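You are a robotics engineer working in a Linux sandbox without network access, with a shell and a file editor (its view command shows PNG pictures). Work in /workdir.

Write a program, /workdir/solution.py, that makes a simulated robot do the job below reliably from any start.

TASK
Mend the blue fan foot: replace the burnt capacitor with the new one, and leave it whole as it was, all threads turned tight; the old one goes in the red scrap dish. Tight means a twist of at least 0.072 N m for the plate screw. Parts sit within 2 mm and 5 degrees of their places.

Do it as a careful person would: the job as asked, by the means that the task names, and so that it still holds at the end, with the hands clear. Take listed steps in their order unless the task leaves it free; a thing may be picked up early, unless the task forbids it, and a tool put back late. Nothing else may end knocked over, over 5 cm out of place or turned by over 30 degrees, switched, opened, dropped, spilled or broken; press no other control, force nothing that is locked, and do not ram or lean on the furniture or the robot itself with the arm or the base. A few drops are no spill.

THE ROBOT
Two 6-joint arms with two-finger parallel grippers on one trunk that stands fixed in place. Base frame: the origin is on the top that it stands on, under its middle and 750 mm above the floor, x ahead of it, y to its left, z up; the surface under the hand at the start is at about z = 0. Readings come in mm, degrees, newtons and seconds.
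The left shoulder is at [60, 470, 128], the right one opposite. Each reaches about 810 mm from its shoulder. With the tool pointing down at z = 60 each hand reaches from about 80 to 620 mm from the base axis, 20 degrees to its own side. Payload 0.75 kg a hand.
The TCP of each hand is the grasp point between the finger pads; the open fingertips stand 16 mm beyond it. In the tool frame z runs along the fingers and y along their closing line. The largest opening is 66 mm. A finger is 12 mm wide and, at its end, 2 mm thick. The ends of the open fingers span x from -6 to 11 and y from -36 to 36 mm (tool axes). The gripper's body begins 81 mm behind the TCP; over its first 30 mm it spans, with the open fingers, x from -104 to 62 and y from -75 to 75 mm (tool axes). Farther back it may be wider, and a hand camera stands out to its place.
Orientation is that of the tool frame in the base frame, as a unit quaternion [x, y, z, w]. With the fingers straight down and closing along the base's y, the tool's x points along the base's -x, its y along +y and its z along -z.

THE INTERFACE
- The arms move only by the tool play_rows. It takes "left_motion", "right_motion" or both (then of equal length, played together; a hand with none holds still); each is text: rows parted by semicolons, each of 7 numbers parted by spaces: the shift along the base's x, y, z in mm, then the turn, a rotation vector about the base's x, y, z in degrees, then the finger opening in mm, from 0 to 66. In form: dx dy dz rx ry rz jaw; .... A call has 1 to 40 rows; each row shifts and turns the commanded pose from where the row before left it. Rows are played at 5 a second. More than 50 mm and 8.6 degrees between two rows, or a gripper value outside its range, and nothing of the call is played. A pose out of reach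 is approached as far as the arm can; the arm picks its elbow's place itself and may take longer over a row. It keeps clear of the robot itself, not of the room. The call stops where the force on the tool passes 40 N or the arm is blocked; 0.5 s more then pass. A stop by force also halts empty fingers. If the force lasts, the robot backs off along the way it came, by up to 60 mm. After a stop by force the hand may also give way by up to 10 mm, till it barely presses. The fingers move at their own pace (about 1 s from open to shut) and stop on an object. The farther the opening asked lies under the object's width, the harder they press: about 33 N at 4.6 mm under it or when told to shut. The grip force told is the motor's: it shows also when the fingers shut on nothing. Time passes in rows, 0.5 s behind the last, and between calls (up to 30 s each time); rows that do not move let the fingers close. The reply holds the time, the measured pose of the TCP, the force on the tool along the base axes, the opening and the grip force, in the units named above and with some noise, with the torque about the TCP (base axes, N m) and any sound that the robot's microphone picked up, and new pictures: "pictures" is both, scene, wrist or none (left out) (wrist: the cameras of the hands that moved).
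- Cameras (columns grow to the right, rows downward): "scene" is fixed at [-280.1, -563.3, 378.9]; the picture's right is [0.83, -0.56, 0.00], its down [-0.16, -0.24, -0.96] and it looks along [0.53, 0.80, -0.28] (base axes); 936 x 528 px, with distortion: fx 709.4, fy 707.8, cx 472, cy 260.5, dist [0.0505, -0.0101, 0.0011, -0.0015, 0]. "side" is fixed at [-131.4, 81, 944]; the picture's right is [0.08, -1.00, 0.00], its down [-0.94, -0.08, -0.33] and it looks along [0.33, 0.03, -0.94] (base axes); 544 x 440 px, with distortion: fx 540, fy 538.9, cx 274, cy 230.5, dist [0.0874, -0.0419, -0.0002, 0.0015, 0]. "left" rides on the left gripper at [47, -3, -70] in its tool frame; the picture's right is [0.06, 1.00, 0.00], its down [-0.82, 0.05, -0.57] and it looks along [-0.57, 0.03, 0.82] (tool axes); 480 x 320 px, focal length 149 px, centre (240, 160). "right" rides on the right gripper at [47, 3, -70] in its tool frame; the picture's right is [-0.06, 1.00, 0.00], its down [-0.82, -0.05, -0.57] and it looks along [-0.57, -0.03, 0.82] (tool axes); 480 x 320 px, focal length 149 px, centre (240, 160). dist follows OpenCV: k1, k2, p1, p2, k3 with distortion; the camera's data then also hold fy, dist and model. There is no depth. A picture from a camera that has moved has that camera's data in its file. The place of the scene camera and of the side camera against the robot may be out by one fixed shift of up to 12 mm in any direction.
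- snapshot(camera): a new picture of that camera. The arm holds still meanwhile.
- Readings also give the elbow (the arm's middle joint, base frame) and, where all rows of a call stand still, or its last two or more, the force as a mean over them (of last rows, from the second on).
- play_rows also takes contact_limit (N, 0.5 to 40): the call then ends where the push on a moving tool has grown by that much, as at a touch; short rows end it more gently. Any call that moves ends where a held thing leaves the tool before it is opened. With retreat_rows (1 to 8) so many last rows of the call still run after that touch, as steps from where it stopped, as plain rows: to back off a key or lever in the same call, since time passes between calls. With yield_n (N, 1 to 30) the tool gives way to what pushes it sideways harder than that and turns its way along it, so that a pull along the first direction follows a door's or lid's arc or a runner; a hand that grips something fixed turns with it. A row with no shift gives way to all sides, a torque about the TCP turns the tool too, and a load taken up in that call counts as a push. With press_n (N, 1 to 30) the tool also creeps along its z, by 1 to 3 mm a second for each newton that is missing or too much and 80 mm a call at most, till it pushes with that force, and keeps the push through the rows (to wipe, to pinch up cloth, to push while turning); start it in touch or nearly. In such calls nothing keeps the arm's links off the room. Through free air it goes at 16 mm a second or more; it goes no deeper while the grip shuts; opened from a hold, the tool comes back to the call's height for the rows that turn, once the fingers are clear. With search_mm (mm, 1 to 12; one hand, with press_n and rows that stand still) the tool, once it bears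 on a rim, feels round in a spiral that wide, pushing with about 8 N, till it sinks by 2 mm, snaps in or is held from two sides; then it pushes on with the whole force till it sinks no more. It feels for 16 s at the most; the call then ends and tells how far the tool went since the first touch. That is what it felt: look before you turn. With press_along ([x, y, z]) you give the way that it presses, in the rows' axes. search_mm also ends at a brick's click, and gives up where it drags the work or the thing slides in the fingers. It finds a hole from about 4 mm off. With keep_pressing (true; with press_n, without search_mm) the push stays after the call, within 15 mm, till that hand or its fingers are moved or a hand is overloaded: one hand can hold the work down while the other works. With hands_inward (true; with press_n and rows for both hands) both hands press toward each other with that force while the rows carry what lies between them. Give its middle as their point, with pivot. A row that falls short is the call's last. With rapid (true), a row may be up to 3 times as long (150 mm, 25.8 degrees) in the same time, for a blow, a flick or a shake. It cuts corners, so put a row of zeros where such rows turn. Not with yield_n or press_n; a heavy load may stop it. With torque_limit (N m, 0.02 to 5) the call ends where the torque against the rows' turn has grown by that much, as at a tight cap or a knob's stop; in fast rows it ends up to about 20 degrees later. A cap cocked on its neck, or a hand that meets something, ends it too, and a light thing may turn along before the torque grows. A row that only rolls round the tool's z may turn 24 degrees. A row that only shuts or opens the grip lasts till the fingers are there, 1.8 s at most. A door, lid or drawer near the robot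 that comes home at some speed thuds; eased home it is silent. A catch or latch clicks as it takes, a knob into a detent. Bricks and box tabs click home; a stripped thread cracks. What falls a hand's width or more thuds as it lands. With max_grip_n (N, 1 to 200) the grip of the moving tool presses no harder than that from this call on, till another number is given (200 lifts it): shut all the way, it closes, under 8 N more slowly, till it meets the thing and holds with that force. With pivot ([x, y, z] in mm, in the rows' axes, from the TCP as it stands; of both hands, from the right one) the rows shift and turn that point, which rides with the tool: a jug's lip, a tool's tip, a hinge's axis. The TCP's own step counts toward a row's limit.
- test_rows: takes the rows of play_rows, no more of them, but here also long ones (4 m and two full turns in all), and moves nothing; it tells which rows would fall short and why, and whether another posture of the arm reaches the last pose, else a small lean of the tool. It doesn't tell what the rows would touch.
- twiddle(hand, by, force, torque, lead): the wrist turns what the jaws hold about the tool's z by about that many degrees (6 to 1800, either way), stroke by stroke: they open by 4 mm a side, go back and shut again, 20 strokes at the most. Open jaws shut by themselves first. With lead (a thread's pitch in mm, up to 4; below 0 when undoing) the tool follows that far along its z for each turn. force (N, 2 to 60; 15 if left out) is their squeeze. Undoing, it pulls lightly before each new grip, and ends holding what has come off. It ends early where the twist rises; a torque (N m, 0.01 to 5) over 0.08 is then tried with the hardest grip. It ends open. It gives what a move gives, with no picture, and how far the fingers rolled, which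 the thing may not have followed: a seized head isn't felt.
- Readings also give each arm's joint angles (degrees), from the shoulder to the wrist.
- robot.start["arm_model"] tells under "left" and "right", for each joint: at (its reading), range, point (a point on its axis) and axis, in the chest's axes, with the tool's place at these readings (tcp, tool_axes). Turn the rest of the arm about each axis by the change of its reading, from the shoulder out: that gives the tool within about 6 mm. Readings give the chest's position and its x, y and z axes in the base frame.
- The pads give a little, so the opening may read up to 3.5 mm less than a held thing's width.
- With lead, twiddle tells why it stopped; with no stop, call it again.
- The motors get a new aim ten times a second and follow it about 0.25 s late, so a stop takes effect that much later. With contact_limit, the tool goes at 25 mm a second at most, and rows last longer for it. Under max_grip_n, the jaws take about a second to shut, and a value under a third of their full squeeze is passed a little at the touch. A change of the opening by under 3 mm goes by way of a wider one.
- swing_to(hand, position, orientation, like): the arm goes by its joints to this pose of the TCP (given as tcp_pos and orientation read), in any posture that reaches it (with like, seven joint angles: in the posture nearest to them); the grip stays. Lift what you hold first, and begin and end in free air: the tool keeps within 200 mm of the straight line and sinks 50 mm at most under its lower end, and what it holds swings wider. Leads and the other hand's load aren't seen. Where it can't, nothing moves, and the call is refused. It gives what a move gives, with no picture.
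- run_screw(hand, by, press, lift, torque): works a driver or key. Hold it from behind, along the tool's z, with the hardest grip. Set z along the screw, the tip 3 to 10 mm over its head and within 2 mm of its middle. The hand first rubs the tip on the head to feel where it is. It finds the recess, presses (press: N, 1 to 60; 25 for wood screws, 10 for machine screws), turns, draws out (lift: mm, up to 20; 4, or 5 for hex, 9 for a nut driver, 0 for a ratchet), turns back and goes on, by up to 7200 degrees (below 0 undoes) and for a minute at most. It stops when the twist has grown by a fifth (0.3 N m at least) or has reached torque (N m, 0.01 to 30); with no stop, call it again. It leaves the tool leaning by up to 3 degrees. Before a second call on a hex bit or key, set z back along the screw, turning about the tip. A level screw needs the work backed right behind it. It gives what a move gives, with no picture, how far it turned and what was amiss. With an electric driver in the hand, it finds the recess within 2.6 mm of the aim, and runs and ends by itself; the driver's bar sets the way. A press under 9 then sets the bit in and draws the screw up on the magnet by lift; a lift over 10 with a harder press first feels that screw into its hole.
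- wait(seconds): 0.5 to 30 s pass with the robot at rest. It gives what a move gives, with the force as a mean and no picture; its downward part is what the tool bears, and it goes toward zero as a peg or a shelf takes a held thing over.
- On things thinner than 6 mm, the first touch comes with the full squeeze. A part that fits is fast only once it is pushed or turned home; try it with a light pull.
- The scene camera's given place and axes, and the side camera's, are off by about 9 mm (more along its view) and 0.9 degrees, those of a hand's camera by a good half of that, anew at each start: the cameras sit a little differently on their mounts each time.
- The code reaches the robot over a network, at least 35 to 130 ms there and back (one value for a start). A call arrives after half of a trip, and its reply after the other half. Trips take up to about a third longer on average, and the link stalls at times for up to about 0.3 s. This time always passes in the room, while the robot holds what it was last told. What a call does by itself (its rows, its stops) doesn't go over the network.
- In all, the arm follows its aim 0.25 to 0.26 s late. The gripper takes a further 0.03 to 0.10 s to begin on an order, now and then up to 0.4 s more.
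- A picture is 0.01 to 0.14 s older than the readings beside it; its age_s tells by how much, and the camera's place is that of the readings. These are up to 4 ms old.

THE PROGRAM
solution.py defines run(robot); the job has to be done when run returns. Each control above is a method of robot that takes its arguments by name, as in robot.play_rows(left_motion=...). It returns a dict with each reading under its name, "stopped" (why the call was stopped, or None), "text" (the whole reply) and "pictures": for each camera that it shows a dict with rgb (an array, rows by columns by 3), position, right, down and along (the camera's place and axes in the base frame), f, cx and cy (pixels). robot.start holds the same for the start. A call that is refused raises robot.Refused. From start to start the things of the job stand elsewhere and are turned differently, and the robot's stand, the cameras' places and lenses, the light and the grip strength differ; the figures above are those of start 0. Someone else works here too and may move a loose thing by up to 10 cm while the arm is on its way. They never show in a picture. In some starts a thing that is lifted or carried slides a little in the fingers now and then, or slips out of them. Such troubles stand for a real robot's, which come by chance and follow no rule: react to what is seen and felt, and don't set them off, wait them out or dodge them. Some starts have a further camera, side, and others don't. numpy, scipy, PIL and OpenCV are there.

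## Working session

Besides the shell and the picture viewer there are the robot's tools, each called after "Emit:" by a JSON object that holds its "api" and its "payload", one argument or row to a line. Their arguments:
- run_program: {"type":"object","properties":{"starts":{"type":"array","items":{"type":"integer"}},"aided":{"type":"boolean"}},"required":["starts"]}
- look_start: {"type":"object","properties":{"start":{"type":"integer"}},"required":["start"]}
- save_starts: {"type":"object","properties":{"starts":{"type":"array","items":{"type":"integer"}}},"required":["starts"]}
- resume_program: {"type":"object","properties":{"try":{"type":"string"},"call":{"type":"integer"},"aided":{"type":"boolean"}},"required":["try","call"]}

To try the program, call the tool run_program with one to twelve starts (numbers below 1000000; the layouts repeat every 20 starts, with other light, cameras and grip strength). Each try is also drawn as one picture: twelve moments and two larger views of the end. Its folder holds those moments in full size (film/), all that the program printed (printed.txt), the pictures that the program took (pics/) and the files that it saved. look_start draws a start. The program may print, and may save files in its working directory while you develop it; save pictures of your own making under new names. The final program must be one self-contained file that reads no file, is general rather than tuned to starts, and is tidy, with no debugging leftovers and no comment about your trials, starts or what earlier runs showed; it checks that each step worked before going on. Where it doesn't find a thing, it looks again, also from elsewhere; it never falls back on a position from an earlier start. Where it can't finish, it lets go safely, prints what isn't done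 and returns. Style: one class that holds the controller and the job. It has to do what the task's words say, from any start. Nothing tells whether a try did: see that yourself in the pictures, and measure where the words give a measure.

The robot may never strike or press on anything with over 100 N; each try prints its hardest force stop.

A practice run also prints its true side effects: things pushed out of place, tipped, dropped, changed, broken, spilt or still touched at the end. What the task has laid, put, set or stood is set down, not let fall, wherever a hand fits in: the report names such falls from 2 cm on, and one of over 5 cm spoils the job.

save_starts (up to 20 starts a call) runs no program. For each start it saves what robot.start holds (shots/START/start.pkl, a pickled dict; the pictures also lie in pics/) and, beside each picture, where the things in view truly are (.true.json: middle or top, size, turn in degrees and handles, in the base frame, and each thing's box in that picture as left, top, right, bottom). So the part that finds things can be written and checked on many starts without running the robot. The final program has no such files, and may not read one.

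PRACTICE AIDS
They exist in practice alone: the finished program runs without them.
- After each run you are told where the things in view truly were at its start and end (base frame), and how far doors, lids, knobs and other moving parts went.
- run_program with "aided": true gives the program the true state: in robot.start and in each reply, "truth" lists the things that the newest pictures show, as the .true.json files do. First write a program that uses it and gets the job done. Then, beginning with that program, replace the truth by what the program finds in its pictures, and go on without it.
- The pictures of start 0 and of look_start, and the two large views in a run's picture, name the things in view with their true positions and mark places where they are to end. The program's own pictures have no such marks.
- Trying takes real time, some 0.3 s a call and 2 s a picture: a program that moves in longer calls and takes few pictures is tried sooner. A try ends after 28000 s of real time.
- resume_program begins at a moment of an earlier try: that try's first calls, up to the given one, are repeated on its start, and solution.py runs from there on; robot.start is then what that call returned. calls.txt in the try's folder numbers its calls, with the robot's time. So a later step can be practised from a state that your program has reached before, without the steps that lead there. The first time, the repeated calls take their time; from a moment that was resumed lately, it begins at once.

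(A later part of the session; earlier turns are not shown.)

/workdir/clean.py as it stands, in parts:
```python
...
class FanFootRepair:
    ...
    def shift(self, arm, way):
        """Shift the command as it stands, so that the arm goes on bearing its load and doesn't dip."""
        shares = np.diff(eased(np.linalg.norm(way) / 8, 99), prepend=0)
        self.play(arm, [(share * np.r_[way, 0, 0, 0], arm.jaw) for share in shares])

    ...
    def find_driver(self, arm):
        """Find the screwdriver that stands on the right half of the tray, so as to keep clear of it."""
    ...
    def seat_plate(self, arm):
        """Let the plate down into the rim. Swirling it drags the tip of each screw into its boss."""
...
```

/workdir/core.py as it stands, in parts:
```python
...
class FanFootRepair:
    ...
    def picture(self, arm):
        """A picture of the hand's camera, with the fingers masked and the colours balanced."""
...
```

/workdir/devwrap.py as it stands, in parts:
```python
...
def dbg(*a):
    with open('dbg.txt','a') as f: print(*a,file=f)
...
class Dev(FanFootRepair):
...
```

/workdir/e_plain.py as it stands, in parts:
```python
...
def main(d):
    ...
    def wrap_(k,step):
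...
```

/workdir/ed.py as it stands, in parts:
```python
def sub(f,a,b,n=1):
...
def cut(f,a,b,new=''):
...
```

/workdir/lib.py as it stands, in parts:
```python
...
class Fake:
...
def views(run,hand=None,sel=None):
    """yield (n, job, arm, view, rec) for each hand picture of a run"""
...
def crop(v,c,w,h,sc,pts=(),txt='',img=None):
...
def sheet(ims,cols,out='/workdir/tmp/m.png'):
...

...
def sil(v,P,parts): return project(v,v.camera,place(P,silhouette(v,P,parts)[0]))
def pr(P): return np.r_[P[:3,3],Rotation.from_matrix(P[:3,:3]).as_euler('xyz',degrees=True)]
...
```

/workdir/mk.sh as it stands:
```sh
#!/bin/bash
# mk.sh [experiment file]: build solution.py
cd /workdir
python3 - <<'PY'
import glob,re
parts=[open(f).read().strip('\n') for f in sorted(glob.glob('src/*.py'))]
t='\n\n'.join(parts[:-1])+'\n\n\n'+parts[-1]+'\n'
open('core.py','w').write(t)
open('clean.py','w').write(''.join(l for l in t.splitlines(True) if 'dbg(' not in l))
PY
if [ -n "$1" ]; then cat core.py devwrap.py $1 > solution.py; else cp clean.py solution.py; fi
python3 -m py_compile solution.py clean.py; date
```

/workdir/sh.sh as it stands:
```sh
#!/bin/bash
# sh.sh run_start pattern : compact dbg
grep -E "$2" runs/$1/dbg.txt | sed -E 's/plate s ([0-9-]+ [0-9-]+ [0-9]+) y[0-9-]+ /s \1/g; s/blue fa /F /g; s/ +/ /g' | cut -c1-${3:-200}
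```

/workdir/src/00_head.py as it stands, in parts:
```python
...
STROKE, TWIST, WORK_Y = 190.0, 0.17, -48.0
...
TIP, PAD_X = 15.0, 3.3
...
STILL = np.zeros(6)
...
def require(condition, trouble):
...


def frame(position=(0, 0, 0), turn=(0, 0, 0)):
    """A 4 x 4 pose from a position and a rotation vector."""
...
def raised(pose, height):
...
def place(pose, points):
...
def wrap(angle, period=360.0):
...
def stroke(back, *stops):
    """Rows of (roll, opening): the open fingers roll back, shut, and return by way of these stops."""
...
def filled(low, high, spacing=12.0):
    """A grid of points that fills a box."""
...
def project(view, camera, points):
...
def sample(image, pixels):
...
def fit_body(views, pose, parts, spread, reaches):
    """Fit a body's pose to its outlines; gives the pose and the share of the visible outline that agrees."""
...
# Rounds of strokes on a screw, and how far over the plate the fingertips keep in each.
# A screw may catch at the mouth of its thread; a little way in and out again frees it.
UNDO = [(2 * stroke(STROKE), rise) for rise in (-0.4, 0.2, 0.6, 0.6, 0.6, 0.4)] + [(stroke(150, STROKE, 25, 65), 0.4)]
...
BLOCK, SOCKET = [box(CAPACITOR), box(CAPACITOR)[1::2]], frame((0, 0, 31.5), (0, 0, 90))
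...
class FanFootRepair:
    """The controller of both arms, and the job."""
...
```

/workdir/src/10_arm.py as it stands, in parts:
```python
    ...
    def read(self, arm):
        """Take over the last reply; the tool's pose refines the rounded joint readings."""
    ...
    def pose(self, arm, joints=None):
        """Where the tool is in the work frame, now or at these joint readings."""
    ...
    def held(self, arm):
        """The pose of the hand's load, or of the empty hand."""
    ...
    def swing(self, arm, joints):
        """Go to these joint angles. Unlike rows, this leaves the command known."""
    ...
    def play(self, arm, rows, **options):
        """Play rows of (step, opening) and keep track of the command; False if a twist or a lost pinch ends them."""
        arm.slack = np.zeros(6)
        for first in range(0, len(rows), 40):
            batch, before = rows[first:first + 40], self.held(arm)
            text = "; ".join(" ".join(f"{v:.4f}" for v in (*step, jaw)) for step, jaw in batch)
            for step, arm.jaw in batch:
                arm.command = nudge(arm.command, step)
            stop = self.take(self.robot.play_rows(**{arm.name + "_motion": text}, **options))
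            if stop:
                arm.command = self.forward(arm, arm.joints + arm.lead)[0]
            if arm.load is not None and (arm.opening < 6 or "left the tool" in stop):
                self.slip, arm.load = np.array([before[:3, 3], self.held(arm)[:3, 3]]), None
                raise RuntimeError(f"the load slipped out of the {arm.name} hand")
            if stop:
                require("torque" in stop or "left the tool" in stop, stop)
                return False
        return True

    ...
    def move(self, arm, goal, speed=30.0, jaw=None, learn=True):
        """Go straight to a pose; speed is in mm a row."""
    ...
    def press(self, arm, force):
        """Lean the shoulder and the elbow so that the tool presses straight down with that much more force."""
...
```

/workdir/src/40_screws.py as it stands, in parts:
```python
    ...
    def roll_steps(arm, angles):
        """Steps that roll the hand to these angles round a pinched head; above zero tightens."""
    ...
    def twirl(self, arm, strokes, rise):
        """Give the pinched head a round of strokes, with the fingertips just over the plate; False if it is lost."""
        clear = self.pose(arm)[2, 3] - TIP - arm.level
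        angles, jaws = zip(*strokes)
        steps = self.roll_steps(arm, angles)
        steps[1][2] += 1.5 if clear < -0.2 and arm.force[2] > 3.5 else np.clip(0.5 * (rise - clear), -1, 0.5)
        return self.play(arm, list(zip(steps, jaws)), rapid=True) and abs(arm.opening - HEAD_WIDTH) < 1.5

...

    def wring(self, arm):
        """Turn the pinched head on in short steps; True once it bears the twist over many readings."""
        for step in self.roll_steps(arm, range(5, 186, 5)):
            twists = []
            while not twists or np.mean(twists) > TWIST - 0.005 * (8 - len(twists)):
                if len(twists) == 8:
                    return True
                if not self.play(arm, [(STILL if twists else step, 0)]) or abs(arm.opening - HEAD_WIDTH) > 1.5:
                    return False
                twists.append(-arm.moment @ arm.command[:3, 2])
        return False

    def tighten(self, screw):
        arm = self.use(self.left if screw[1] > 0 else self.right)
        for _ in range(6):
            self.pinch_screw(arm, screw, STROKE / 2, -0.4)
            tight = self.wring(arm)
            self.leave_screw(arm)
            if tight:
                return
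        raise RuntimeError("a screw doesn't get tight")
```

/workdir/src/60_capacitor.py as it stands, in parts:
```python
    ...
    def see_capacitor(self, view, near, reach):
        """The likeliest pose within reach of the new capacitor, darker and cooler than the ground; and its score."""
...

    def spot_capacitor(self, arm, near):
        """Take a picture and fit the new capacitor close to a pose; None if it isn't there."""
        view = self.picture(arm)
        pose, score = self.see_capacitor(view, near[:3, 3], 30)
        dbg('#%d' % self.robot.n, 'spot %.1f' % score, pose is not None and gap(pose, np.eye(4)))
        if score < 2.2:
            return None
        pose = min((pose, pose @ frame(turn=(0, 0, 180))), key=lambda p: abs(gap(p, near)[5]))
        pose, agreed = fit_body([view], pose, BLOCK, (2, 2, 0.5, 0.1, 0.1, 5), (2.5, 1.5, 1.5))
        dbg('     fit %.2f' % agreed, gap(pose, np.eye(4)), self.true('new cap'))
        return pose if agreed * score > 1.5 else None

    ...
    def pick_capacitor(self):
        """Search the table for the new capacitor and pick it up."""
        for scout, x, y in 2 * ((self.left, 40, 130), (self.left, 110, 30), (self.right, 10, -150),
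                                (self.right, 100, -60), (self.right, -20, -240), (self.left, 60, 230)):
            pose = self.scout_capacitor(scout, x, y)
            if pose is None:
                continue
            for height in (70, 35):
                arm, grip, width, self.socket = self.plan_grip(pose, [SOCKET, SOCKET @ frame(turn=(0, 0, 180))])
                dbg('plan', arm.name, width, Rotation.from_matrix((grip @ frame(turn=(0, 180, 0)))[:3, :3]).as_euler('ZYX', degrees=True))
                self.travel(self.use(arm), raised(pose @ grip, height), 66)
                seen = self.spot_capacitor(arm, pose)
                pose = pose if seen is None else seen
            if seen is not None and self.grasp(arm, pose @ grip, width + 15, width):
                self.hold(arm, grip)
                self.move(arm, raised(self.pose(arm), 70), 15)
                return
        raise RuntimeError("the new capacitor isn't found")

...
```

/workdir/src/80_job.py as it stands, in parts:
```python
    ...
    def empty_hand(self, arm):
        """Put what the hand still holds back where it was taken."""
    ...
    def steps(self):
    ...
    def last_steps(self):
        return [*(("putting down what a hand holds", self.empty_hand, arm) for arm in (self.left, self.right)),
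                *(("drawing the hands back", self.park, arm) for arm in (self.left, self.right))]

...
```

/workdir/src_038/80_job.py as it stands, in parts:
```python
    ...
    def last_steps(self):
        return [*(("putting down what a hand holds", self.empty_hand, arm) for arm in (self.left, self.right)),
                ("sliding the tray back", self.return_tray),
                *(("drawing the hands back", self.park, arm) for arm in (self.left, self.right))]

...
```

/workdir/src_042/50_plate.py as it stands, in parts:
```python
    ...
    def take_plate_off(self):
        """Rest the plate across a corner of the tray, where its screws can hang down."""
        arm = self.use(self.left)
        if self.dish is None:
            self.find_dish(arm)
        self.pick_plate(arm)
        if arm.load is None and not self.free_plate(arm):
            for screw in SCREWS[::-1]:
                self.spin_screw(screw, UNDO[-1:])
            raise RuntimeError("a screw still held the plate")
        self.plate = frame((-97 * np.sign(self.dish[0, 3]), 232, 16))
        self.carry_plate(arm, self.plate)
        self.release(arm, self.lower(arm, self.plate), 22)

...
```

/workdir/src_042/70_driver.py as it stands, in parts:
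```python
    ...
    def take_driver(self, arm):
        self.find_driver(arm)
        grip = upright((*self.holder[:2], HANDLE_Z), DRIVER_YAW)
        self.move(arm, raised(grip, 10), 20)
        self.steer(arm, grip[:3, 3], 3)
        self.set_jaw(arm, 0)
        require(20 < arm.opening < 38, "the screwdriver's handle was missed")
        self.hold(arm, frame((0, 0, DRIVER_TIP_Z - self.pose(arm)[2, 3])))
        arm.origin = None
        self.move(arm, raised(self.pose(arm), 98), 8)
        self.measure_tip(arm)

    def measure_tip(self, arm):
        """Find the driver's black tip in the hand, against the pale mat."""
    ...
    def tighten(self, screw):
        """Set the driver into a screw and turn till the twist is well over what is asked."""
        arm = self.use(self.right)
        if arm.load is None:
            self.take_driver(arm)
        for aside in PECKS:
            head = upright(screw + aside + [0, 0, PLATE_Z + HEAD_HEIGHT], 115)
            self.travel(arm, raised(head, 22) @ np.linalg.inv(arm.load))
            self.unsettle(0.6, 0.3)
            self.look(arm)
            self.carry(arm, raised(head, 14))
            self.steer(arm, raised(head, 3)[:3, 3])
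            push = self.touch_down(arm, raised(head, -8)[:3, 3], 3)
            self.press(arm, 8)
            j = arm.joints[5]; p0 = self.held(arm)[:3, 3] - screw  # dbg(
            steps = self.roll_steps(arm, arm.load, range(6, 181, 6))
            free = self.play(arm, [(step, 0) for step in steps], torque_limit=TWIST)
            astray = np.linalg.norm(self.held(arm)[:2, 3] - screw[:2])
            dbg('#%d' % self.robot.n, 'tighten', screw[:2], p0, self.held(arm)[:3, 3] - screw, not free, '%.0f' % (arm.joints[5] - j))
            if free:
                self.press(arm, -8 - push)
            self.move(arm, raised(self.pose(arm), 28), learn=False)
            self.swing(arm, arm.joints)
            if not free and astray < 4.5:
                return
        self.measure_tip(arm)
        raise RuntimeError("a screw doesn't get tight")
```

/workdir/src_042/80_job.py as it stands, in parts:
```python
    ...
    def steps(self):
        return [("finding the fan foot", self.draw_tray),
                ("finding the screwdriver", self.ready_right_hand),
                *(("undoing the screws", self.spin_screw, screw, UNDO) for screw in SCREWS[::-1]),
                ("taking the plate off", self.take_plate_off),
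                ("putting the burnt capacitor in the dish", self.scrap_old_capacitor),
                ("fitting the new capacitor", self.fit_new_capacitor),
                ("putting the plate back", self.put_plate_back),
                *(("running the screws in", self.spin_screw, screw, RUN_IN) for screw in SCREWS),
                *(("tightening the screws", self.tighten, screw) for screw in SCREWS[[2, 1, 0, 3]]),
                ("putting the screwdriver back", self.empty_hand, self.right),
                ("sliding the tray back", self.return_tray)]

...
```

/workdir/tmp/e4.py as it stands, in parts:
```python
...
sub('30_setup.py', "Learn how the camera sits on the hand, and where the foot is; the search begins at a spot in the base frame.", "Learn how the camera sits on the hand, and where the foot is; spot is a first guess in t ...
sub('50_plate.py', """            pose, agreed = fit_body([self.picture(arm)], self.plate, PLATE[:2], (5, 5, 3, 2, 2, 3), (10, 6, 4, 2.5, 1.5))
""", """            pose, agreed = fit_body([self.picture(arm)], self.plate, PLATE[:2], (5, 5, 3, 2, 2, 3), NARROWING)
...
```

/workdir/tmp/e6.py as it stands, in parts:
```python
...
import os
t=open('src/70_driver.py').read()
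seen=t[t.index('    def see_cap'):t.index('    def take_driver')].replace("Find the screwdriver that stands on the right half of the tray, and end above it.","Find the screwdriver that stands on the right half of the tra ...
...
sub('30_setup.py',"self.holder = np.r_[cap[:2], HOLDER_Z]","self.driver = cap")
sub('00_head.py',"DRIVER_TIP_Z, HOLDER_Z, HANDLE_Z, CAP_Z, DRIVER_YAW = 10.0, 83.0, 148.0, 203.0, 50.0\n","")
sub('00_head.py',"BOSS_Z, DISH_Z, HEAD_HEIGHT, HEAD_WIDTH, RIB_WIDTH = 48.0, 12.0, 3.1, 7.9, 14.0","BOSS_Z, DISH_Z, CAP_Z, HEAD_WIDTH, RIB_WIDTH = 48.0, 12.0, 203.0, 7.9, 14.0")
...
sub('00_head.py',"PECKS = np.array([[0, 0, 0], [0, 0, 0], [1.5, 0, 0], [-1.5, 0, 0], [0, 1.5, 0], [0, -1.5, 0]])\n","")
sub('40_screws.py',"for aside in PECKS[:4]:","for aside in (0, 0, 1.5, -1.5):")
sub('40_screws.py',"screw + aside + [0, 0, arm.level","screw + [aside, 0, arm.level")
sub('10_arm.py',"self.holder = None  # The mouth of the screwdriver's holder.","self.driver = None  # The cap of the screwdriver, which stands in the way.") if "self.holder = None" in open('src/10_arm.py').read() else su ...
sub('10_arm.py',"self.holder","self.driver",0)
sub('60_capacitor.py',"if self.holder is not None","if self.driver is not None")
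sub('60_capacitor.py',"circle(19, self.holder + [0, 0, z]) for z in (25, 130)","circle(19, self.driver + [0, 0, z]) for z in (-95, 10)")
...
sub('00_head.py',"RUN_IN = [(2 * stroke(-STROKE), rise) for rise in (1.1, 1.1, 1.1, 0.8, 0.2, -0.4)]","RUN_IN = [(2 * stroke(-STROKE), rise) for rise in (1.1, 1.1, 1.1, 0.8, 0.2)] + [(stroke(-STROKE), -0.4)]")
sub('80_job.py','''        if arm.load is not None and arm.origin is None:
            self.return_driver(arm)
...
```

```bash
cd /workdir; cat > tmp/fin.py <<'E'
from lib import *
import sys,re
for run in sorted(glob.glob('runs/%s*'%sys.argv[1])):
    L=pickle.load(open(f'{run}/log.pkl','rb')); j=FanFootRepair(Fake(L[0]))
    D=open(run+'/dbg.txt').read()
    rims=[int(x) for x in re.findall(r'#(\d+) rim',D)]; end=rims[-1] if rims else 0
    def srt(r):
        S=[t for t in r.get('truth',[]) if t['name'].startswith('plate s')]
        if len(S)<4: return None
        c=np.mean([t['centre'] for t in S],0)
        return sorted(S,key=lambda t:(t['centre'][1]>c[1],t['centre'][0]>c[0]))
    out=[]; prev=None; last=None; after=None
    for r in L[1:]:
        if r['n']>end: break
        if r['n'] in rims: out.append('\n    #')
        S=srt(r)
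        if S is None or 't' not in r: continue
        k=r['call'][1]
        if after is not None:
            out.append('[%d]'%wrap(S[after]['yaw']-prev[after]['yaw'])); after=None
        if prev and k.get('rapid'):
            h='left' if 'left_motion' in k else 'right'; rows=len(k[h+'_motion'].split(';'))
            i=np.argmin([np.linalg.norm(np.array(r[h+'_tcp_pos'])[:2]-t['centre'][:2]) for t in S])
            a=pickle.loads(r['state'])[h]
            d=S[i]['yaw']-prev[i]['yaw']
            if i!=last: out.append(' |%d:'%i); cum=0
            last=i
            if rows>=36: cum+=wrap(d-300)+300
            else: out.append('%s%d t%d z%.1f F%.0f'%('%d+'%cum if cum else '',wrap(d-100)+100,S[i]['tilt'],j.pose(a)[2,3]-TIP-51,a.force[2])+(' STOP' if r['stopped'] else '')); after=i
        prev=S
    print(run,'\n     ',*out)
    del L
E
./py tmp/fin.py 043
```

```text
runs/043_start372 
       |0: 2240+149 t1 z0.1 F1 [0]  |1: 2240+151 t1 z0.5 F1 [0]  |2: 2251+153 t1 z0.7 F3 [0]  |3: 2256+148 t1 z0.5 F4 [0] 
    #  |0: 148 t0 z-0.7 F1 [0]  |1: 150 t1 z0.4 F1 [0]  |2: 149 t1 z-0.6 F1 [0]  |3: 149 t1 z-1.1 F2 [0] 
    #  |0: 150 t1 z-0.5 F3 [0]  |1: 149 t2 z0.6 F1 [1]  |2: 148 t0 z-0.6 F3 [-1]  |3: 152 t1 z-1.1 F5 [0] 
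    #  |0: 149 t0 z-0.7 F2 [0]  |1: 148 t1 z-0.7 F3 [0]  |2: 149 t1 z-0.5 F5 [0]  |3: 150 t0 z3.0 F2 [0] 
    #
runs/043_start373 
       |0: 2248+150 t1 z1.5 F-1 [0]  |1: 2251+146 t0 z0.6 F2 [0]  |2: 2257+147 t1 z-0.4 F1 [0]  |3: 2281+147 t1 z-0.5 F1 [0] 
    #  |0: 149 t1 z-0.9 F5 [0]  |1: 150 t1 z-0.6 F3 [0]  |2: 149 t1 z-1.0 F2 [0]  |3: 88 t0 z-0.6 F6 [0] 
    #  |0: 150 t1 z-0.8 F2 [0]  |1: 140 t1 z-0.6 F4 [0]  |2: 143 t1 z-1.1 F5 [0]  |3: 149 t0 z-0.5 F3 [1] 
    #
runs/043_start374 
       |0: 2235+-4 t0 z-0.8 F0 [0]  |1: 2251+148 t1 z0.8 F0 [0]  |2: 2253+152 t0 z-0.9 F2 [-1]  |3: 2273+-10 t0 z0.6 F1 [0] 
    #  |0: 150 t0 z-0.4 F2 [0]  |1: 154 t1 z-0.4 F6 [-1]  |2: 150 t1 z-0.4 F4 [0]  |3: 134 t0 z-0.9 F4 [0] 
    #
runs/043_start375 
       |0: 2196+151 t1 z0.9 F-0 [0]  |1: 2248+152 t0 z0.5 F2 [0]  |2: 2256+-11 t0 z-0.1 F3 [0]  |3: 2263+-38 t0 z0.0 F-0 STOP [0] 2263+149 t0 z-0.6 F5 [0] 
    #
runs/043_start376 
       |0: 2226+152 t1 z-1.0 F-0 [0]  |1: 2240+153 t1 z1.1 F1 [0]  |2: 2265+144 t0 z1.2 F1 [1]  |3: 2260+-31 t0 z0.3 F-1 STOP [0] 2260+142 t1 z-0.9 F5 [0] 
    #  |0: 149 t1 z-0.8 F4 [-1]  |1: 149 t1 z-0.9 F4 [0]  |2: 149 t0 z-0.8 F4 [-1]  |3: 147 t1 z-0.9 F6 [0] 
    #  |0: 149 t1 z0.1 F1 [0]  |1: 140 t0 z-0.9 F4 [0]  |2: 149 t1 z-0.6 F7 [0]  |3: 149 t1 z-0.8 F3 [0] 
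    #  |0: 150 t1 z-0.7 F4 [0]  |1: 117 t1 z-1.0 F3 [0]  |2: 149 t1 z-0.7 F6 [0]  |3: 149 t0 z-0.3 F7 [1] 
    #
runs/043_start377 
       |0: 2240+108 t0 z0.0 F1 [0]  |1: 2210+154 t0 z0.4 F1 [1]  |2: 2259+-12 t0 z-0.9 F3 [0]  |3: 2275+155 t1 z-0.1 F7 [4] 
    #  |0: 150 t1 z-0.6 F1 [0]  |1: 149 t1 z-0.8 F4 [0]  |2: 147 t1 z-1.4 F2 [4]  |3: 150 t1 z-0.3 F4 [2] 
    #  |0: 148 t1 z-0.7 F2 [0]  |1: 150 t1 z-0.9 F2 [0]  |2: 150 t1 z-1.3 F4 [0]  |3: 148 t1 z-0.3 F6 [1] 
    #
runs/043_start378 
       |0: 2176+147 t0 z-0.5 F-0 [0]  |1: 2230+148 t0 z0.1 F1 [0]  |2: 2254+153 t0 z0.2 F2 [0]  |3: 2271+150 t1 z-0.8 F4 [0] 
    #  |0: 148 t0 z-0.6 F2 [0]  |1: 149 t1 z-0.8 F3 [0]  |2: 149 t1 z-0.9 F3 [0]  |3: 87 t0 z-1.0 F6 [0] 
    #  |0: 148 t1 z1.3 F1 [1]  |1: 150 t1 z-0.7 F4 [0]  |2: 149 t1 z-0.9 F3 [0]  |3: 148 t1 z-0.9 F6 [1] 
    #  |0: 149 t0 z-0.3 F1 [0]  |1: 149 t0 z-0.5 F3 [0]  |2: -38 t0 z-0.9 F-0 STOP [0] 150 t1 z-0.8 F4 [0]  |3: 150 t1 z-1.1 F7 [1] 
    #
runs/043_start379 
       |0: 2244+148 t1 z-0.4 F-1 [0]  |1: 2246+148 t1 z0.1 F7 [0]  |2: 2252+148 t1 z1.0 F1 [-1]  |3: 2252+149 t1 z0.2 F5 [0] 
    #
runs/043_start380 
       |0: 2242+88 t0 z-0.6 F-1 [0]  |1: 2248+148 t1 z1.1 F-0 [0]  |2: 2290+-4 t0 z-0.8 F4 [0]  |3: 2276+150 t1 z-0.0 F4 [0] 
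    #  |0: 92 t0 z-0.8 F3 [0]  |1: 150 t1 z-1.0 F7 [-2]  |2: 146 t1 z-0.9 F1 [0]  |3: 149 t1 z-0.4 F5 [2] 
    #  |0: 148 t1 z0.6 F0 [0]  |1: 143 t0 z-0.5 F0 [0]  |2: 148 t1 z-1.1 F5 [0]  |3: 144 t2 z-0.8 F4 [0] 
    #  |0: 148 t1 z-0.7 F2 [-1]  |1: 140 t0 z-0.9 F0 [0]  |2: -13 t0 z-1.1 F5 [0]  |3: 145 t0 z-0.4 F4 [0] 
    #
runs/043_start381 
       |0: 2203+92 t0 z-0.7 F2 [0]  |1: 2245+154 t0 z1.1 F1 [0]  |2: 2255+-12 t0 z-0.9 F2 [0]  |3: 2255+145 t0 z1.3 F5 [0] 
    #  |0: 150 t0 z-0.7 F4 [7]  |1: 149 t1 z-1.0 F0 [0]  |2: 149 t1 z-0.7 F3 [0]  |3: 149 t1 z-0.8 F6 [0] 
    #
runs/043_start382 
       |0: 2258+149 t0 z-0.6 F-0 [0]  |1: 2254+85 t1 z0.2 F1 [0]  |2: 2253+-9 t0 z-1.0 F2 [0]  |3: 2252+-12 t0 z-0.7 F3 [-1] 
    #  |0: 150 t1 z-0.6 F2 [0]  |1: 149 t0 z-1.4 F1 [0]  |2: 148 t0 z-0.4 F5 [0]  |3: 152 t1 z-0.5 F3 [0] 
    #
runs/043_start383 
       |0: 2198+151 t1 z0.2 F1 [0]  |1: 2250+146 t0 z-0.4 F-0 [0]  |2: 2254+-5 t0 z-0.1 F2 [1]  |3: 2254+152 t0 z-0.5 F3 [0] 
    #
```

```bash
cd /workdir; ./sh.sh 043_start383 "scout|spot|fit |plan|FAIL" 170 | head -40
```

```text
#243 scout 1.1 [-96.96 80.31 20.50 0.00 0.00 81.00]
#245 scout 4.7 [153.59 -25.17 12.50 0.00 0.00 162.00]
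#246 spot 4.6 [155.01 -25.63 12.50 0.00 0.00 162.00]
 fit 0.78 [154.37 -25.93 12.35 -0.02 0.00 159.44] new cap 340 -65 13 y160 t0
plan right 15.0 [ 0.00 -0.00 0.00]
#249 spot 2.6 [153.68 -27.27 12.50 0.00 0.00 153.00]
 fit 0.54 [153.45 -26.81 11.91 -0.03 0.01 156.76] new cap 340 -65 13 y160 t0
plan right 15.0 [ 0.00 -0.00 0.00]
#251 spot 0.0 False
#253 scout 0.0 False
#255 scout 4.1 [154.31 -28.75 12.50 0.00 0.00 162.00]
#257 spot 5.6 [156.20 -27.79 12.50 0.00 0.00 162.00]
 fit 0.89 [154.75 -27.64 12.02 -0.02 -0.08 159.21] new cap 340 -65 13 y160 t0
plan right 15.0 [ 0.00 -0.00 0.00]
#259 spot 0.0 False
plan right 15.0 [ 0.00 -0.00 0.00]
#261 spot 0.0 False
#263 scout 1.7 [ 56.36 -238.00 20.50 0.00 0.00 162.00]
#265 spot 0.0 False
#268 scout 1.7 [ -1.11 174.76 20.50 0.00 0.00 99.00]
#270 spot 0.7 [ 0.33 162.03 20.50 0.00 0.00 117.00]
#272 scout 1.1 [ 0.83 163.92 20.50 0.00 0.00 117.00]
#274 scout 4.5 [155.01 -25.63 12.50 0.00 0.00 162.00]
#275 spot 4.8 [155.01 -25.63 12.50 0.00 0.00 162.00]
 fit 0.76 [154.43 -25.96 12.33 -0.02 0.01 159.04] new cap 340 -65 13 y160 t0
plan right 15.0 [ 0.00 -0.00 0.00]
#278 spot 2.2 [151.47 -25.49 12.50 0.00 0.00 171.00]
plan right 15.0 [ 0.00 -0.00 0.00]
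#280 spot 0.0 False
#282 scout 0.0 False
#284 scout 4.0 [152.89 -28.29 12.50 0.00 0.00 162.00]
#286 spot 5.2 [154.78 -27.33 12.50 0.00 0.00 162.00]
 fit 0.91 [154.79 -27.88 11.90 -0.02 -0.09 159.17] new cap 340 -65 13 y160 t0
plan right 15.0 [ 0.00 -0.00 0.00]
#288 spot 2.1 [152.40 -25.52 12.50 0.00 0.00 162.00]
plan right 15.0 [ 0.00 -0.00 0.00]
#290 spot 0.0 False
#292 scout 0.0 False
#294 scout 1.6 [ -1.35 176.24 20.50 0.00 0.00 99.00]
#296 spot 0.6 [ -0.56 161.49 20.50 0.00 0.00 117.00]
```

```bash
cd /workdir; cat > tmp/x.py <<'E'
from lib import *
ims=[]
P=frame((154.7,-27.5,12.5),(0,0,159.3))
for n,j,a,v,r in views('043_start383',sel=(246,249,251,257,259,261)):
    c=project(v,v.camera,P[:3,3]); ims.append(crop(v,c,160,120,3,[sil(v,P,BLOCK)[::3]],n))
    top=project(v,v.camera,place(P,filled((-15,-5,12.5),(15,5,12.5),2)))
    col=np.log(sample(v.colour,top)+10); print(n,np.percentile(col[:,1],[5,50,95]),np.percentile(col[:,2]-col[:,0],[5,50,95]),np.percentile(col[:,1]-col[:,0],[5,50,95]), fit_body([v], P, BLOCK, (2, 2, 0.5, 0.1, 0.1, 5), (2.5, 1.5, 1.5))[1],pr(fit_body([v], P, BLOCK, (2, 2, 0.5, 0.1, 0.1, 5), (2.5, 1.5, 1.5))[0]))
sheet(ims,3)
E
./py tmp/x.py; cat tmp/blk.py
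```

```text
246 [3.72 3.77 4.00] [-0.18  0.03  0.07] [-0.10 -0.02  0.02] 0.7586206896551724 [154.37 -25.97  12.30   0.00   0.01 159.32]
249 [4.36 4.58 4.81] [0.09 0.13 0.15] [0.02 0.05 0.06] 0.5531914893617021 [154.22 -27.68  11.73   0.02  -0.00 158.37]
251 [4.61 4.85 5.06] [0.14 0.18 0.19] [0.06 0.08 0.09] 0.7454545454545455 [154.15 -27.24  11.22   0.07  -0.01 159.42]
257 [3.89 3.96 4.06] [0.01 0.05 0.07] [-0.03  0.00  0.02] 0.8888888888888888 [154.74 -27.64  12.01  -0.06   0.00 159.19]
259 [4.22 4.63 4.84] [0.05 0.17 0.18] [0.01 0.07 0.08] 0.6593406593406593 [154.00 -27.55  11.97   0.00  -0.00 160.35]
261 [4.40 4.81 5.02] [0.15 0.24 0.25] [0.06 0.10 0.11] 0.7142857142857143 [154.05 -27.54  11.62   0.01  -0.00 159.53]
from lib import *
import time
def see(self, view, near, reach, W=(0.3,0.9), G=0.22, L=4.75, E=0.03):
        red, green, blue = cv2.split(np.log(view.colour + 10))
        cool = blue - W[0] * red - W[1] * green
        grey = view.free * (abs(blue - red - 0.13) < G) * (abs(green - red - 0.03) < 0.1) * (green < L)
        grey *= 1 - cover(view, FOOT)
        if self.plate is not None:
            grey *= 1 - cover(view, place(self.plate, PLATE[0]))
        if self.holder is not None:
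            grey *= 1 - cover(view, np.vstack([circle(19, self.holder + [0, 0, z]) for z in (25, 130)]))
        layers, out = cv2.merge([cool, cool ** 2, grey]), []
        for yaw in range(0, 180, 9):
            middle, local = frame((*near[:2], 0), (0, 0, yaw)), grid(reach + 25, 1.5)
            places, toward = place(middle, local), place(np.linalg.inv(middle), view.camera[:3, 3]) - local
            places[..., 2] += MAT_Z * (2 * abs(places[..., :2]) < TRAY).all(2)
            floor, top = top_view(view, cool, places), top_view(view, layers, places + [0, 0, CAPACITOR[2]])
            mean, square, share = cv2.split(cv2.blur(top, (7, 23)))
            sides = mean - np.array([
                np.where(sign * toward[..., axis] > CAPACITOR[axis] / 2,
                         *(np.roll(cv2.blur(plan, strip), -sign * out, axis) for plan in (floor, top[..., 0])))
                for axis, strip, out in ((0, (9, 3), 14), (1, (3, 23), 7)) for sign in (-1, 1)])
            score = (sides.min(0) + sides.mean(0)) / (2 * np.sqrt(abs(square - mean ** 2)) + E)
            score *= (share > 0.85) & (sides.min(0) > 0.01) & (abs(places[..., 0] - 30) < 147)
            score *= np.linalg.norm(local, axis=2) < reach
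            d=np.linalg.norm(places[...,:2]-self.P[:2,3],axis=2); row=[]
            for m in (d<20,d>35):
                _, peak, _, (j, i) = cv2.minMaxLoc(score*m)
                row.append((frame(places[i, j] + [0, 0, CAPACITOR[2] / 2], (0, 0, yaw)), peak))
            out.append(row)
        return [max((o[k] for o in out),key=lambda b:b[1]) for k in (0,1)]
def test(kw):
  R=[];t=time.time()
  for i,a in enumerate(capset()):
    if a.plate is None or sample(cover(a.v,FOOT),project(a.v,a.v.camera,place(a.P,BLOCK[1]))).mean()>0: continue
    good,bad=see(a,a.v,a.tool[:3,3],150,**kw)
    e=gap(good[0],a.P)
    R.append([i,int(a.run[9:]),a.n,np.linalg.norm(a.v.camera[:3,3]-a.P[:3,3]),good[1],bad[1],e[0],e[1],wrap(e[5],180),*bad[0][:2,3]])
  R=np.array(R)
  print(kw,len(R),'%.2f'%((time.time()-t)/len(R)),'good',np.percentile(R[:,4],[0,2,5,10,25,50]),'bad',np.percentile(R[:,5],[50,75,90,98,100]),'lost',(R[:,4]<=R[:,5]).sum(),'yaw',(abs(R[:,8])>15).sum(),flush=True)
  return R
if __name__=='__main__':
  from multiprocessing import Pool
  cv2.setNumThreads(1)
  with Pool(2) as p: RR=p.map(test,eval(sys.argv[1]))
  R=RR[0]; print(R[(R[:,4]<R[:,5]+.5)|(R[:,4]<2.5)|(abs(R[:,8])>15)][:20])
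```

View /workdir/tmp/m.png

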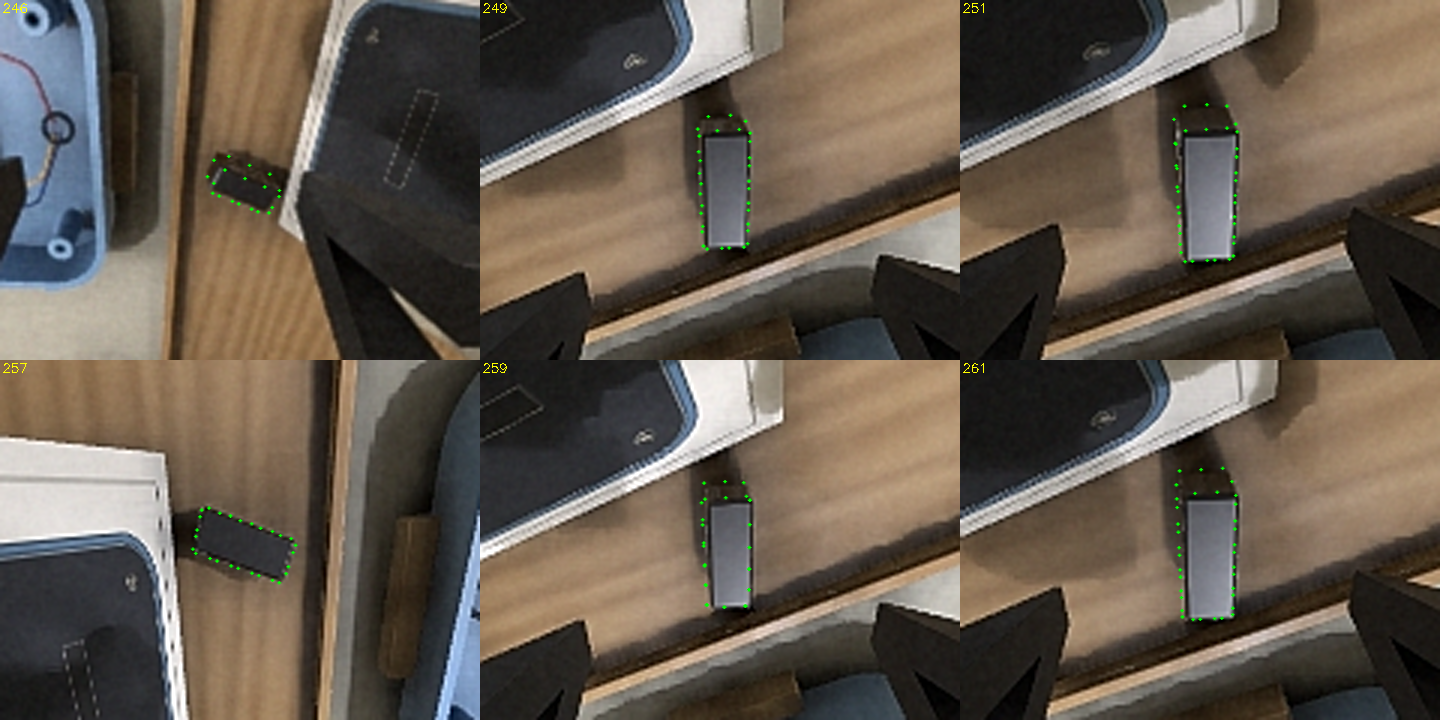

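```bash
cd /workdir; for f in 00_head 10_arm 20_sight 30_setup 50_plate 60_capacitor; do diff src/$f.py src_042/$f.py; done; cat ed.py; grep -h tighten runs/039_*/dbg.txt | grep -v DONE | awk '{print $(NF-1), $NF}' | tr '\n' ' '
```

```text
20,21c20,21
< BOSS_Z, DISH_Z, CAP_Z, HEAD_WIDTH, RIB_WIDTH = 48.0, 12.0, 203.0, 7.9, 14.0
< STROKE, TWIST, WORK_Y = 190.0, 0.17, -48.0
---
> BOSS_Z, DISH_Z, HEAD_HEIGHT, HEAD_WIDTH, RIB_WIDTH = 48.0, 12.0, 3.1, 7.9, 14.0
> STROKE, TWIST, WORK_Y = 190.0, 0.15, -48.0
22a23
> DRIVER_TIP_Z, HOLDER_Z, HANDLE_Z, CAP_Z, DRIVER_YAW = 10.0, 83.0, 148.0, 203.0, 50.0
33a35
> PECKS = np.array([[0, 0, 0], [0, 0, 0], [1.5, 0, 0], [-1.5, 0, 0], [0, 1.5, 0], [0, -1.5, 0]])
278c280
< RUN_IN = [(2 * stroke(-STROKE), rise) for rise in (1.1, 1.1, 1.1, 0.8, 0.2)] + [(stroke(-STROKE), -0.4)]
---
> RUN_IN = [(2 * stroke(-STROKE), rise) for rise in (1.1, 1.1, 1.1, 0.8, 0.2, -0.4)]
301c303
<         self.driver = None  # The cap of the screwdriver, which stands in the way.
---
>         self.holder = None  # The mouth of the screwdriver's holder.
197c197
<         if self.driver is not None:
---
>         if self.holder is not None:
200c200
<                 aside = np.hypot(*(body - self.driver)[:, :2].T)
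---
>                 aside = np.hypot(*(body - self.holder)[:, :2].T)
54,74d53
<     def see_cap(self, arm, near, within):
<         """The middle of the screwdriver's red cap, if it shows near this place."""
<         view = self.picture(arm)
<         for pose, length, width in patches(view, view.red > 0.06, CAP_Z):
<             if 25 < width <= length < 45 and np.linalg.norm(pose[:2, 3] - near[:2]) < within:
<                 return pose[:3, 3]
<         return None
< 
<     def find_driver(self, arm):
<         """Find the screwdriver that stands on the right half of the tray, so as to keep clear of it."""
<         for x, y in ((0, -170), (40, -220), (-40, -140)):
<             self.travel(arm, upright((x, y, PARK_Z), 90), 66)
<             cap = self.see_cap(arm, (0, -220), 125)
<             if cap is not None:
<                 self.move(arm, upright((*cap[:2], OVERHEAD_Z), 50))
<                 cap = self.see_cap(arm, cap, 8)
<             if cap is not None:
<                 self.driver = cap
<                 return
<         raise RuntimeError("the screwdriver isn't found")
< 
12,13c12,13
<         if self.driver is not None:
<             grey *= 1 - cover(view, np.vstack([circle(19, self.driver + [0, 0, z]) for z in (-95, 10)]))
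---
>         if self.holder is not None:
>             grey *= 1 - cover(view, np.vstack([circle(19, self.holder + [0, 0, z]) for z in (25, 130)]))
def sub(f,a,b,n=1):
    p='/workdir/src/'+f; s=open(p).read(); assert s.count(a)>=1,(f,a); s=s.replace(a,b) if n==0 else s.replace(a,b,n); open(p,'w').write(s)
def cut(f,a,b,new=''):
    p='/workdir/src/'+f; s=open(p).read(); i=s.index(a); j=s.index(b,i) if b else len(s); open(p,'w').write(s[:i]+new+s[j:])
True 72 True 64 True 94 True 82 True 18 False 179 True 85 True 65 True 29 True 23 True 79 True 85 True 80 True 36 True 155 True 169 True 22 True 34 True 163 True 91 True 62 True 99 True 93 True 101 True 26 True 11 True 50 True 77 True 19 True 97 True 84 True 43 True 10 True 90 True 174 True 56 True 45 True 22 True 80 True 64 True 90 True 21 True 82 True 63 True 101 
```

```bash
cd /workdir; grep -v "^  !" runs/042_start371/dbg.txt | tail -42 | cut -c1-150; cat tmp/dr.py; grep -n "tighten" runs/039_start340/dbg.txt | cut -c1-150
```

```text
#176 lim 0.075 False z -0.1 Fz 0.2 Mz -0.05 o 7.8 j6 7 g 32| screw 47 yaw 134 dyaw -42 t0 
#181 look right 0.96 [ 0.40  0.21  0.10  0.01 -0.00  0.17]
#190 pinch right 0.3 51.0 [-0.70 -0.50  3.40]
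#191 lim 0.090 False z -0.1 Fz 0.1 Mz -0.06 o 7.8 j6 39 g 32| screw 47 yaw 59 dyaw -75 t0 
#196 look right 0.95 [ 0.19  0.30 -0.05 -0.04  0.00  0.12]
#205 pinch right 0.3 51.0 [-0.50  0.50  6.80]
#206 lim 0.110 False z -0.3 Fz -0.1 Mz -0.14 o 7.8 j6 118 g 32| screw 47 yaw 4 dyaw -55 t0 
#211 look right 0.96 [ 0.09 -0.06  0.00 -0.01  0.07  0.04]
#221 pinch right 0.3 51.0 [-0.90  0.70  7.10]
#222 lim 0.140 False z -0.3 Fz -0.4 Mz -0.11 o 7.8 j6 111 g 32| screw 47 yaw -3 dyaw -7 t0 
#240 look right 0.57 [-0.08  0.27 -0.88  0.20  0.33  0.41]
#252 back       z 124.7 Fz 3.0 Mz -0.04 o 27.5 j6 41 g 32| screw 47 yaw -3 dyaw 0 t0 
#253 back       z 124.0 Fz 6.3 Mz -0.14 o 27.5 j6 22 g 32| screw 47 yaw 5 dyaw 8 t0 
#254 back       z 123.9 Fz 3.8 Mz -0.06 o 27.5 j6 1 g 32| screw 47 yaw 25 dyaw 20 t0 
#255 back       z 124.0 Fz 1.9 Mz -0.09 o 27.5 j6 -19 g 32| screw 47 yaw 46 dyaw 21 t0 
#256 back       z 124.1 Fz 1.8 Mz -0.07 o 27.5 j6 -39 g 32| screw 47 yaw 66 dyaw 20 t0 
#257 back       z 124.2 Fz 4.2 Mz -0.05 o 27.5 j6 -59 g 32| screw 47 yaw 86 dyaw 20 t0 
#258 back       z 124.1 Fz 1.2 Mz -0.06 o 27.5 j6 -79 g 32| screw 47 yaw 106 dyaw 20 t0 
#259 back       z 124.2 Fz 2.6 Mz -0.04 o 27.5 j6 -99 g 32| screw 47 yaw 126 dyaw 20 t0 
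ramp 117.0 0.048
ramp 107.0 0.038
ramp 97.0 0.028
ramp 87.0 0.032
ramp 77.0 0.044
ramp 67.0 0.040
ramp 57.0 0.052
ramp 52.0 0.052
ramp 47.0 0.018
ramp 42.0 0.044
ramp 37.0 0.018
ramp 32.0 0.040
ramp 27.0 0.056
ramp 23.0 0.030
ramp 22.0 0.052
ramp 21.0 0.056
ramp 17.0 0.072
ramp 12.0 0.094
ramp 7.0 0.128
ramp 2.0 0.162
ramp -2.0 0.196
ramp -7.0 0.214
ramp -12.0 0.260
from lib import *
import sys
run,n0,n1=sys.argv[1],int(sys.argv[2]),int(sys.argv[3])
for r,j,a in trace(run,'right',n0,n1):
    k=r['call'][1]
    print(r['n'],r['t'],j.pose(a)[:3,3].round(1),'tip %.1f'%j.held(a)[2,3],a.force.round(0),'M%.2f o'%a.moment[2],a.opening,r['right_gripper_force'],len(k.get('right_motion','').split(';')),'|',tr(r,'driver','blue fan'),r.get('heard') or '',(r['stopped'] or '')[:60])
72:#474 tighten [ 55.00 -55.00] [-0.24  0.46 51.81] [-1.41 -1.60 50.56] True 72
73:#476 DONE 14 tighten 1140.5 bottom  186 -43 55 y-90 t0 | new cap 186 -42 32 y90 t0 | plate s 131 13 47 y13 t0 | plate s 241 13 47 y-4 t0 | plate s 
76:#490 tighten [-55.00  55.00] [ 1.01 -0.68 51.34] [ 0.42 -0.91 50.64] True 64
77:#492 DONE 15 tighten 1163.2 bottom  186 -43 54 y-90 t0 | new cap 186 -42 32 y90 t0 | plate s 131 13 47 y0 t0 | plate s 241 13 47 y-4 t0 | plate s 1
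80:#508 tighten [55.00 55.00] [ 0.43  0.14 51.03] [-1.75 -1.00 49.96] True 94
81:#510 DONE 16 tighten 1189.0 bottom  186 -43 54 y-90 t0 | new cap 185 -42 32 y90 t0 | plate s 131 13 47 y0 t0 | plate s 241 13 47 y-25 t0 | plate s 
84:#525 tighten [-55.00 -55.00] [ 0.27  0.35 53.67] [-0.66 -1.50 50.46] True 82
85:#527 DONE 17 tighten 1213.2 bottom  186 -43 54 y-90 t0 | new cap 186 -42 32 y90 t0 | plate s 131 13 47 y0 t0 | plate s 241 13 47 y-25 t0 | plate s 
```

```bash
cd /workdir; mv src src_043; cp -r src_042 src; cat > tmp/e50.py <<'E'
from ed import *
cut('00_head.py','# A screw may catch at the mouth','RUN_IN =','''# An undone screw catches in its thread again if it is lifted; a last stroke in and out, kept low, frees it.
UNDO = [*((2 * stroke(STROKE), rise) for rise in (-0.4, 0.2, 0.6, 0.6, 0.6, 0.4)),
        (stroke(STROKE), -0.4), (stroke(35, 135), -3.0)]
''')
sub('00_head.py','190.0, 0.15, -48.0','190.0, 0.19, -48.0')
sub('40_screws.py','''        steps[1][2] += 1.5 if clear < -0.2 and arm.force[2] > 3.5 else np.clip(0.5 * (rise - clear), -1, 0.5)
''','''        scraping = clear < min(rise + 1, -0.2) and arm.force[2] > 3.5
        steps[1][2] += 1.5 if scraping else np.clip(0.5 * (rise - clear), -1, 0.5)
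''')
sub('50_plate.py','UNDO[-1:]','UNDO[-2:]')
cut('60_capacitor.py','    def spot_capacitor','        dbg(','''    def spot_capacitor(self, arm, near, trust=0.0):
        """Fit the new capacitor close to a pose, or None. With trust, its outline there suffices: its top may gleam."""
        view = self.picture(arm)
        pose, score = max(self.see_capacitor(view, near[:3, 3], 30), (near, trust), key=lambda found: found[1])
''')
sub('60_capacitor.py','seen = self.spot_capacitor(arm, pose)','seen = self.spot_capacitor(arm, pose, trust=2.7)')
sub('70_driver.py','    def tighten(self, screw):','''    def wring(self, arm):
        """Turn the driver on in short steps; True once the screw bears the twist over many readings."""
        for step in self.roll_steps(arm, arm.load, range(5, 181, 5)):
            twists = []
            while not twists or np.mean(twists) > TWIST - 0.007 * (6 - len(twists)):
                if len(twists) == 6:
                    return True
                self.play(arm, [(STILL if twists else step, 0)])
                twists.append(-arm.moment @ arm.command[:3, 2])
        return False

    def tighten(self, screw):''')
cut('70_driver.py','            steps = self.roll_steps(arm, arm.load, range(6','        self.measure_tip(arm)\n        raise','''            tight = self.wring(arm) and np.linalg.norm(self.held(arm)[:2, 3] - screw[:2]) < 4.5
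            dbg('#%d' % self.robot.n, 'tighten', screw[:2], p0, self.held(arm)[:3, 3] - screw, tight, '%.0f' % (arm.joints[5] - j))
            self.play(arm, [(step, 0) for step in self.roll_steps(arm, arm.load, [-6])])
            self.press(arm, -8 - push)
            self.move(arm, raised(self.pose(arm), 28), learn=False)
            self.swing(arm, arm.joints)
            if tight:
                return
''')
sub('10_arm.py','require("torque" in stop or "left the tool" in stop, stop)','require("left the tool" in stop, stop)')
sub('10_arm.py','False if a twist or a lost pinch ends them','False if a lost pinch ends them')
sub('80_job.py','''                ("putting the screwdriver back", self.empty_hand, self.right),
                ("sliding the tray back", self.return_tray)]''','''                ("putting the screwdriver back", self.return_driver, self.right)]''')
sub('80_job.py','''                *(("drawing the hands back"''','''                ("sliding the tray back", self.return_tray),
                *(("drawing the hands back"''')
E
PYTHONPATH=. python3 tmp/e50.py; cat src/80_job.py | sed -n 10,32p; ./py tmp/dr.py 042_start371 340 380 | awk 'NR%5==0' | cut -c1-120; python3 - <<'E'
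import pickle
L=pickle.load(open('/workdir/runs/042_start371/log.pkl','rb'))
print([ (r['n'],r['right_joint angles'][-1]) for r in L[-70::5]])
E
```

```text
    def ready_right_hand(self):
        self.calibrate(self.use(self.right), -self.left.offsets[6:8] - [0, 15])
        self.find_driver(self.right)

    def empty_hand(self, arm):
        """Put what the hand still holds back where it was taken."""
        if arm.load is not None and arm.origin is None:
            self.return_driver(arm)
        elif arm.load is not None:
            self.travel(arm, raised(arm.origin, 60))
            self.release(arm, self.lower(arm, arm.origin @ arm.load), arm.opening + 10)

    def return_tray(self):
        if abs(self.tray_shift) > 10:
            self.slide_tray(-self.tray_shift)

    def recover(self):
        """Get both hands into free air, with their commands known."""
        for arm in (self.left, self.right):
            if arm.load is None:
                self.set_jaw(arm, min(arm.opening + 12, 66))
            if self.held(arm)[2, 3] < 95:
                self.shift(arm, (0, 0, 100 - self.held(arm)[2, 3]))
344 570.8 [-56.20 -58.40 189.90] tip 52.7 [1.00 1.00 3.00] M0.09 o 27.5 32.3 1 | cross s 125 -104 153 y-178 t87 | blue f
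349 574.6 [-56.40 -58.30 189.90] tip 52.7 [ 0.00 -2.00  2.00] M0.07 o 27.5 32.0 1 | cross s 125 -103 153 y176 t87 | blue
354 578.3 [-56.80 -58.30 189.90] tip 52.7 [ 1.00 -1.00  2.00] M0.10 o 27.5 32.0 1 | cross s 125 -103 153 y171 t87 | blue
359 582.1 [-57.20 -58.20 189.90] tip 52.7 [1.00 0.00 3.00] M0.15 o 27.5 32.2 1 | cross s 125 -103 153 y164 t87 | blue fa
364 585.8 [-57.60 -58.00 189.80] tip 52.6 [1.00 0.00 4.00] M0.20 o 27.5 31.8 1 | cross s 125 -102 153 y158 t87 | blue fa
369 589.6 [-57.90 -57.90 189.80] tip 52.6 [ 0.00 -1.00  4.00] M0.18 o 27.5 31.2 1 | cross s 125 -102 153 y151 t87 | blue
374 593.3 [-58.00 -57.80 190.00] tip 52.8 [ 0.00 -1.00  4.00] M0.23 o 27.5 32.2 1 | cross s 125 -102 153 y145 t87 | blue
[(305, -14.5), (310, -9.5), (315, -4.4), (320, 0.4), (325, 5.6), (330, 10.5), (335, 15.4), (340, 20.3), (345, 25.5), (350, 30.2), (355, 35.5), (360, 40.1), (365, 45.3), (370, 50.2)]
```

```bash
cd /workdir; cat > tmp/e51.py <<'E'
from ed import *
sub('80_job.py','''    def return_tray(self):
        if abs(self.tray_shift) > 10:
''','''    def put_driver_back(self):
        self.empty_hand(self.right)
        self.find_driver(self.right)

    def return_tray(self):
        if abs(self.tray_shift) > 10:
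            require(self.plate is None and self.left.load is None, "the plate isn't on the foot")
''')
sub('80_job.py','self.return_driver, self.right)]','self.put_driver_back)]')
E
PYTHONPATH=. python3 tmp/e51.py; cp e_plain.py e.py; cat >> e.py <<'E'
_free=Dev.free_plate
def free_plate(s,arm):
    r=_free(s,arm)
    if r and S in (384,385,386,387) and not getattr(s,'forced',0):
        s.forced=1; dbg('FORCED'); s.shift(arm,(18,0,-2)); s.seat_plate(arm); return False
    return r
Dev.free_plate=free_plate
E
./mk.sh e.py; python3 chk.py clean.py; head -c 600 e.py | tail -c 100; grep -n LAST e.py | tail -1
```

```text
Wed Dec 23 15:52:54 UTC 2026
no attr set() | once []
long []
se
            d.stage=k+1
            if k in (5,6,7,8,9,13): d.snap('scene'); d.save()
           19:LAST=99
```

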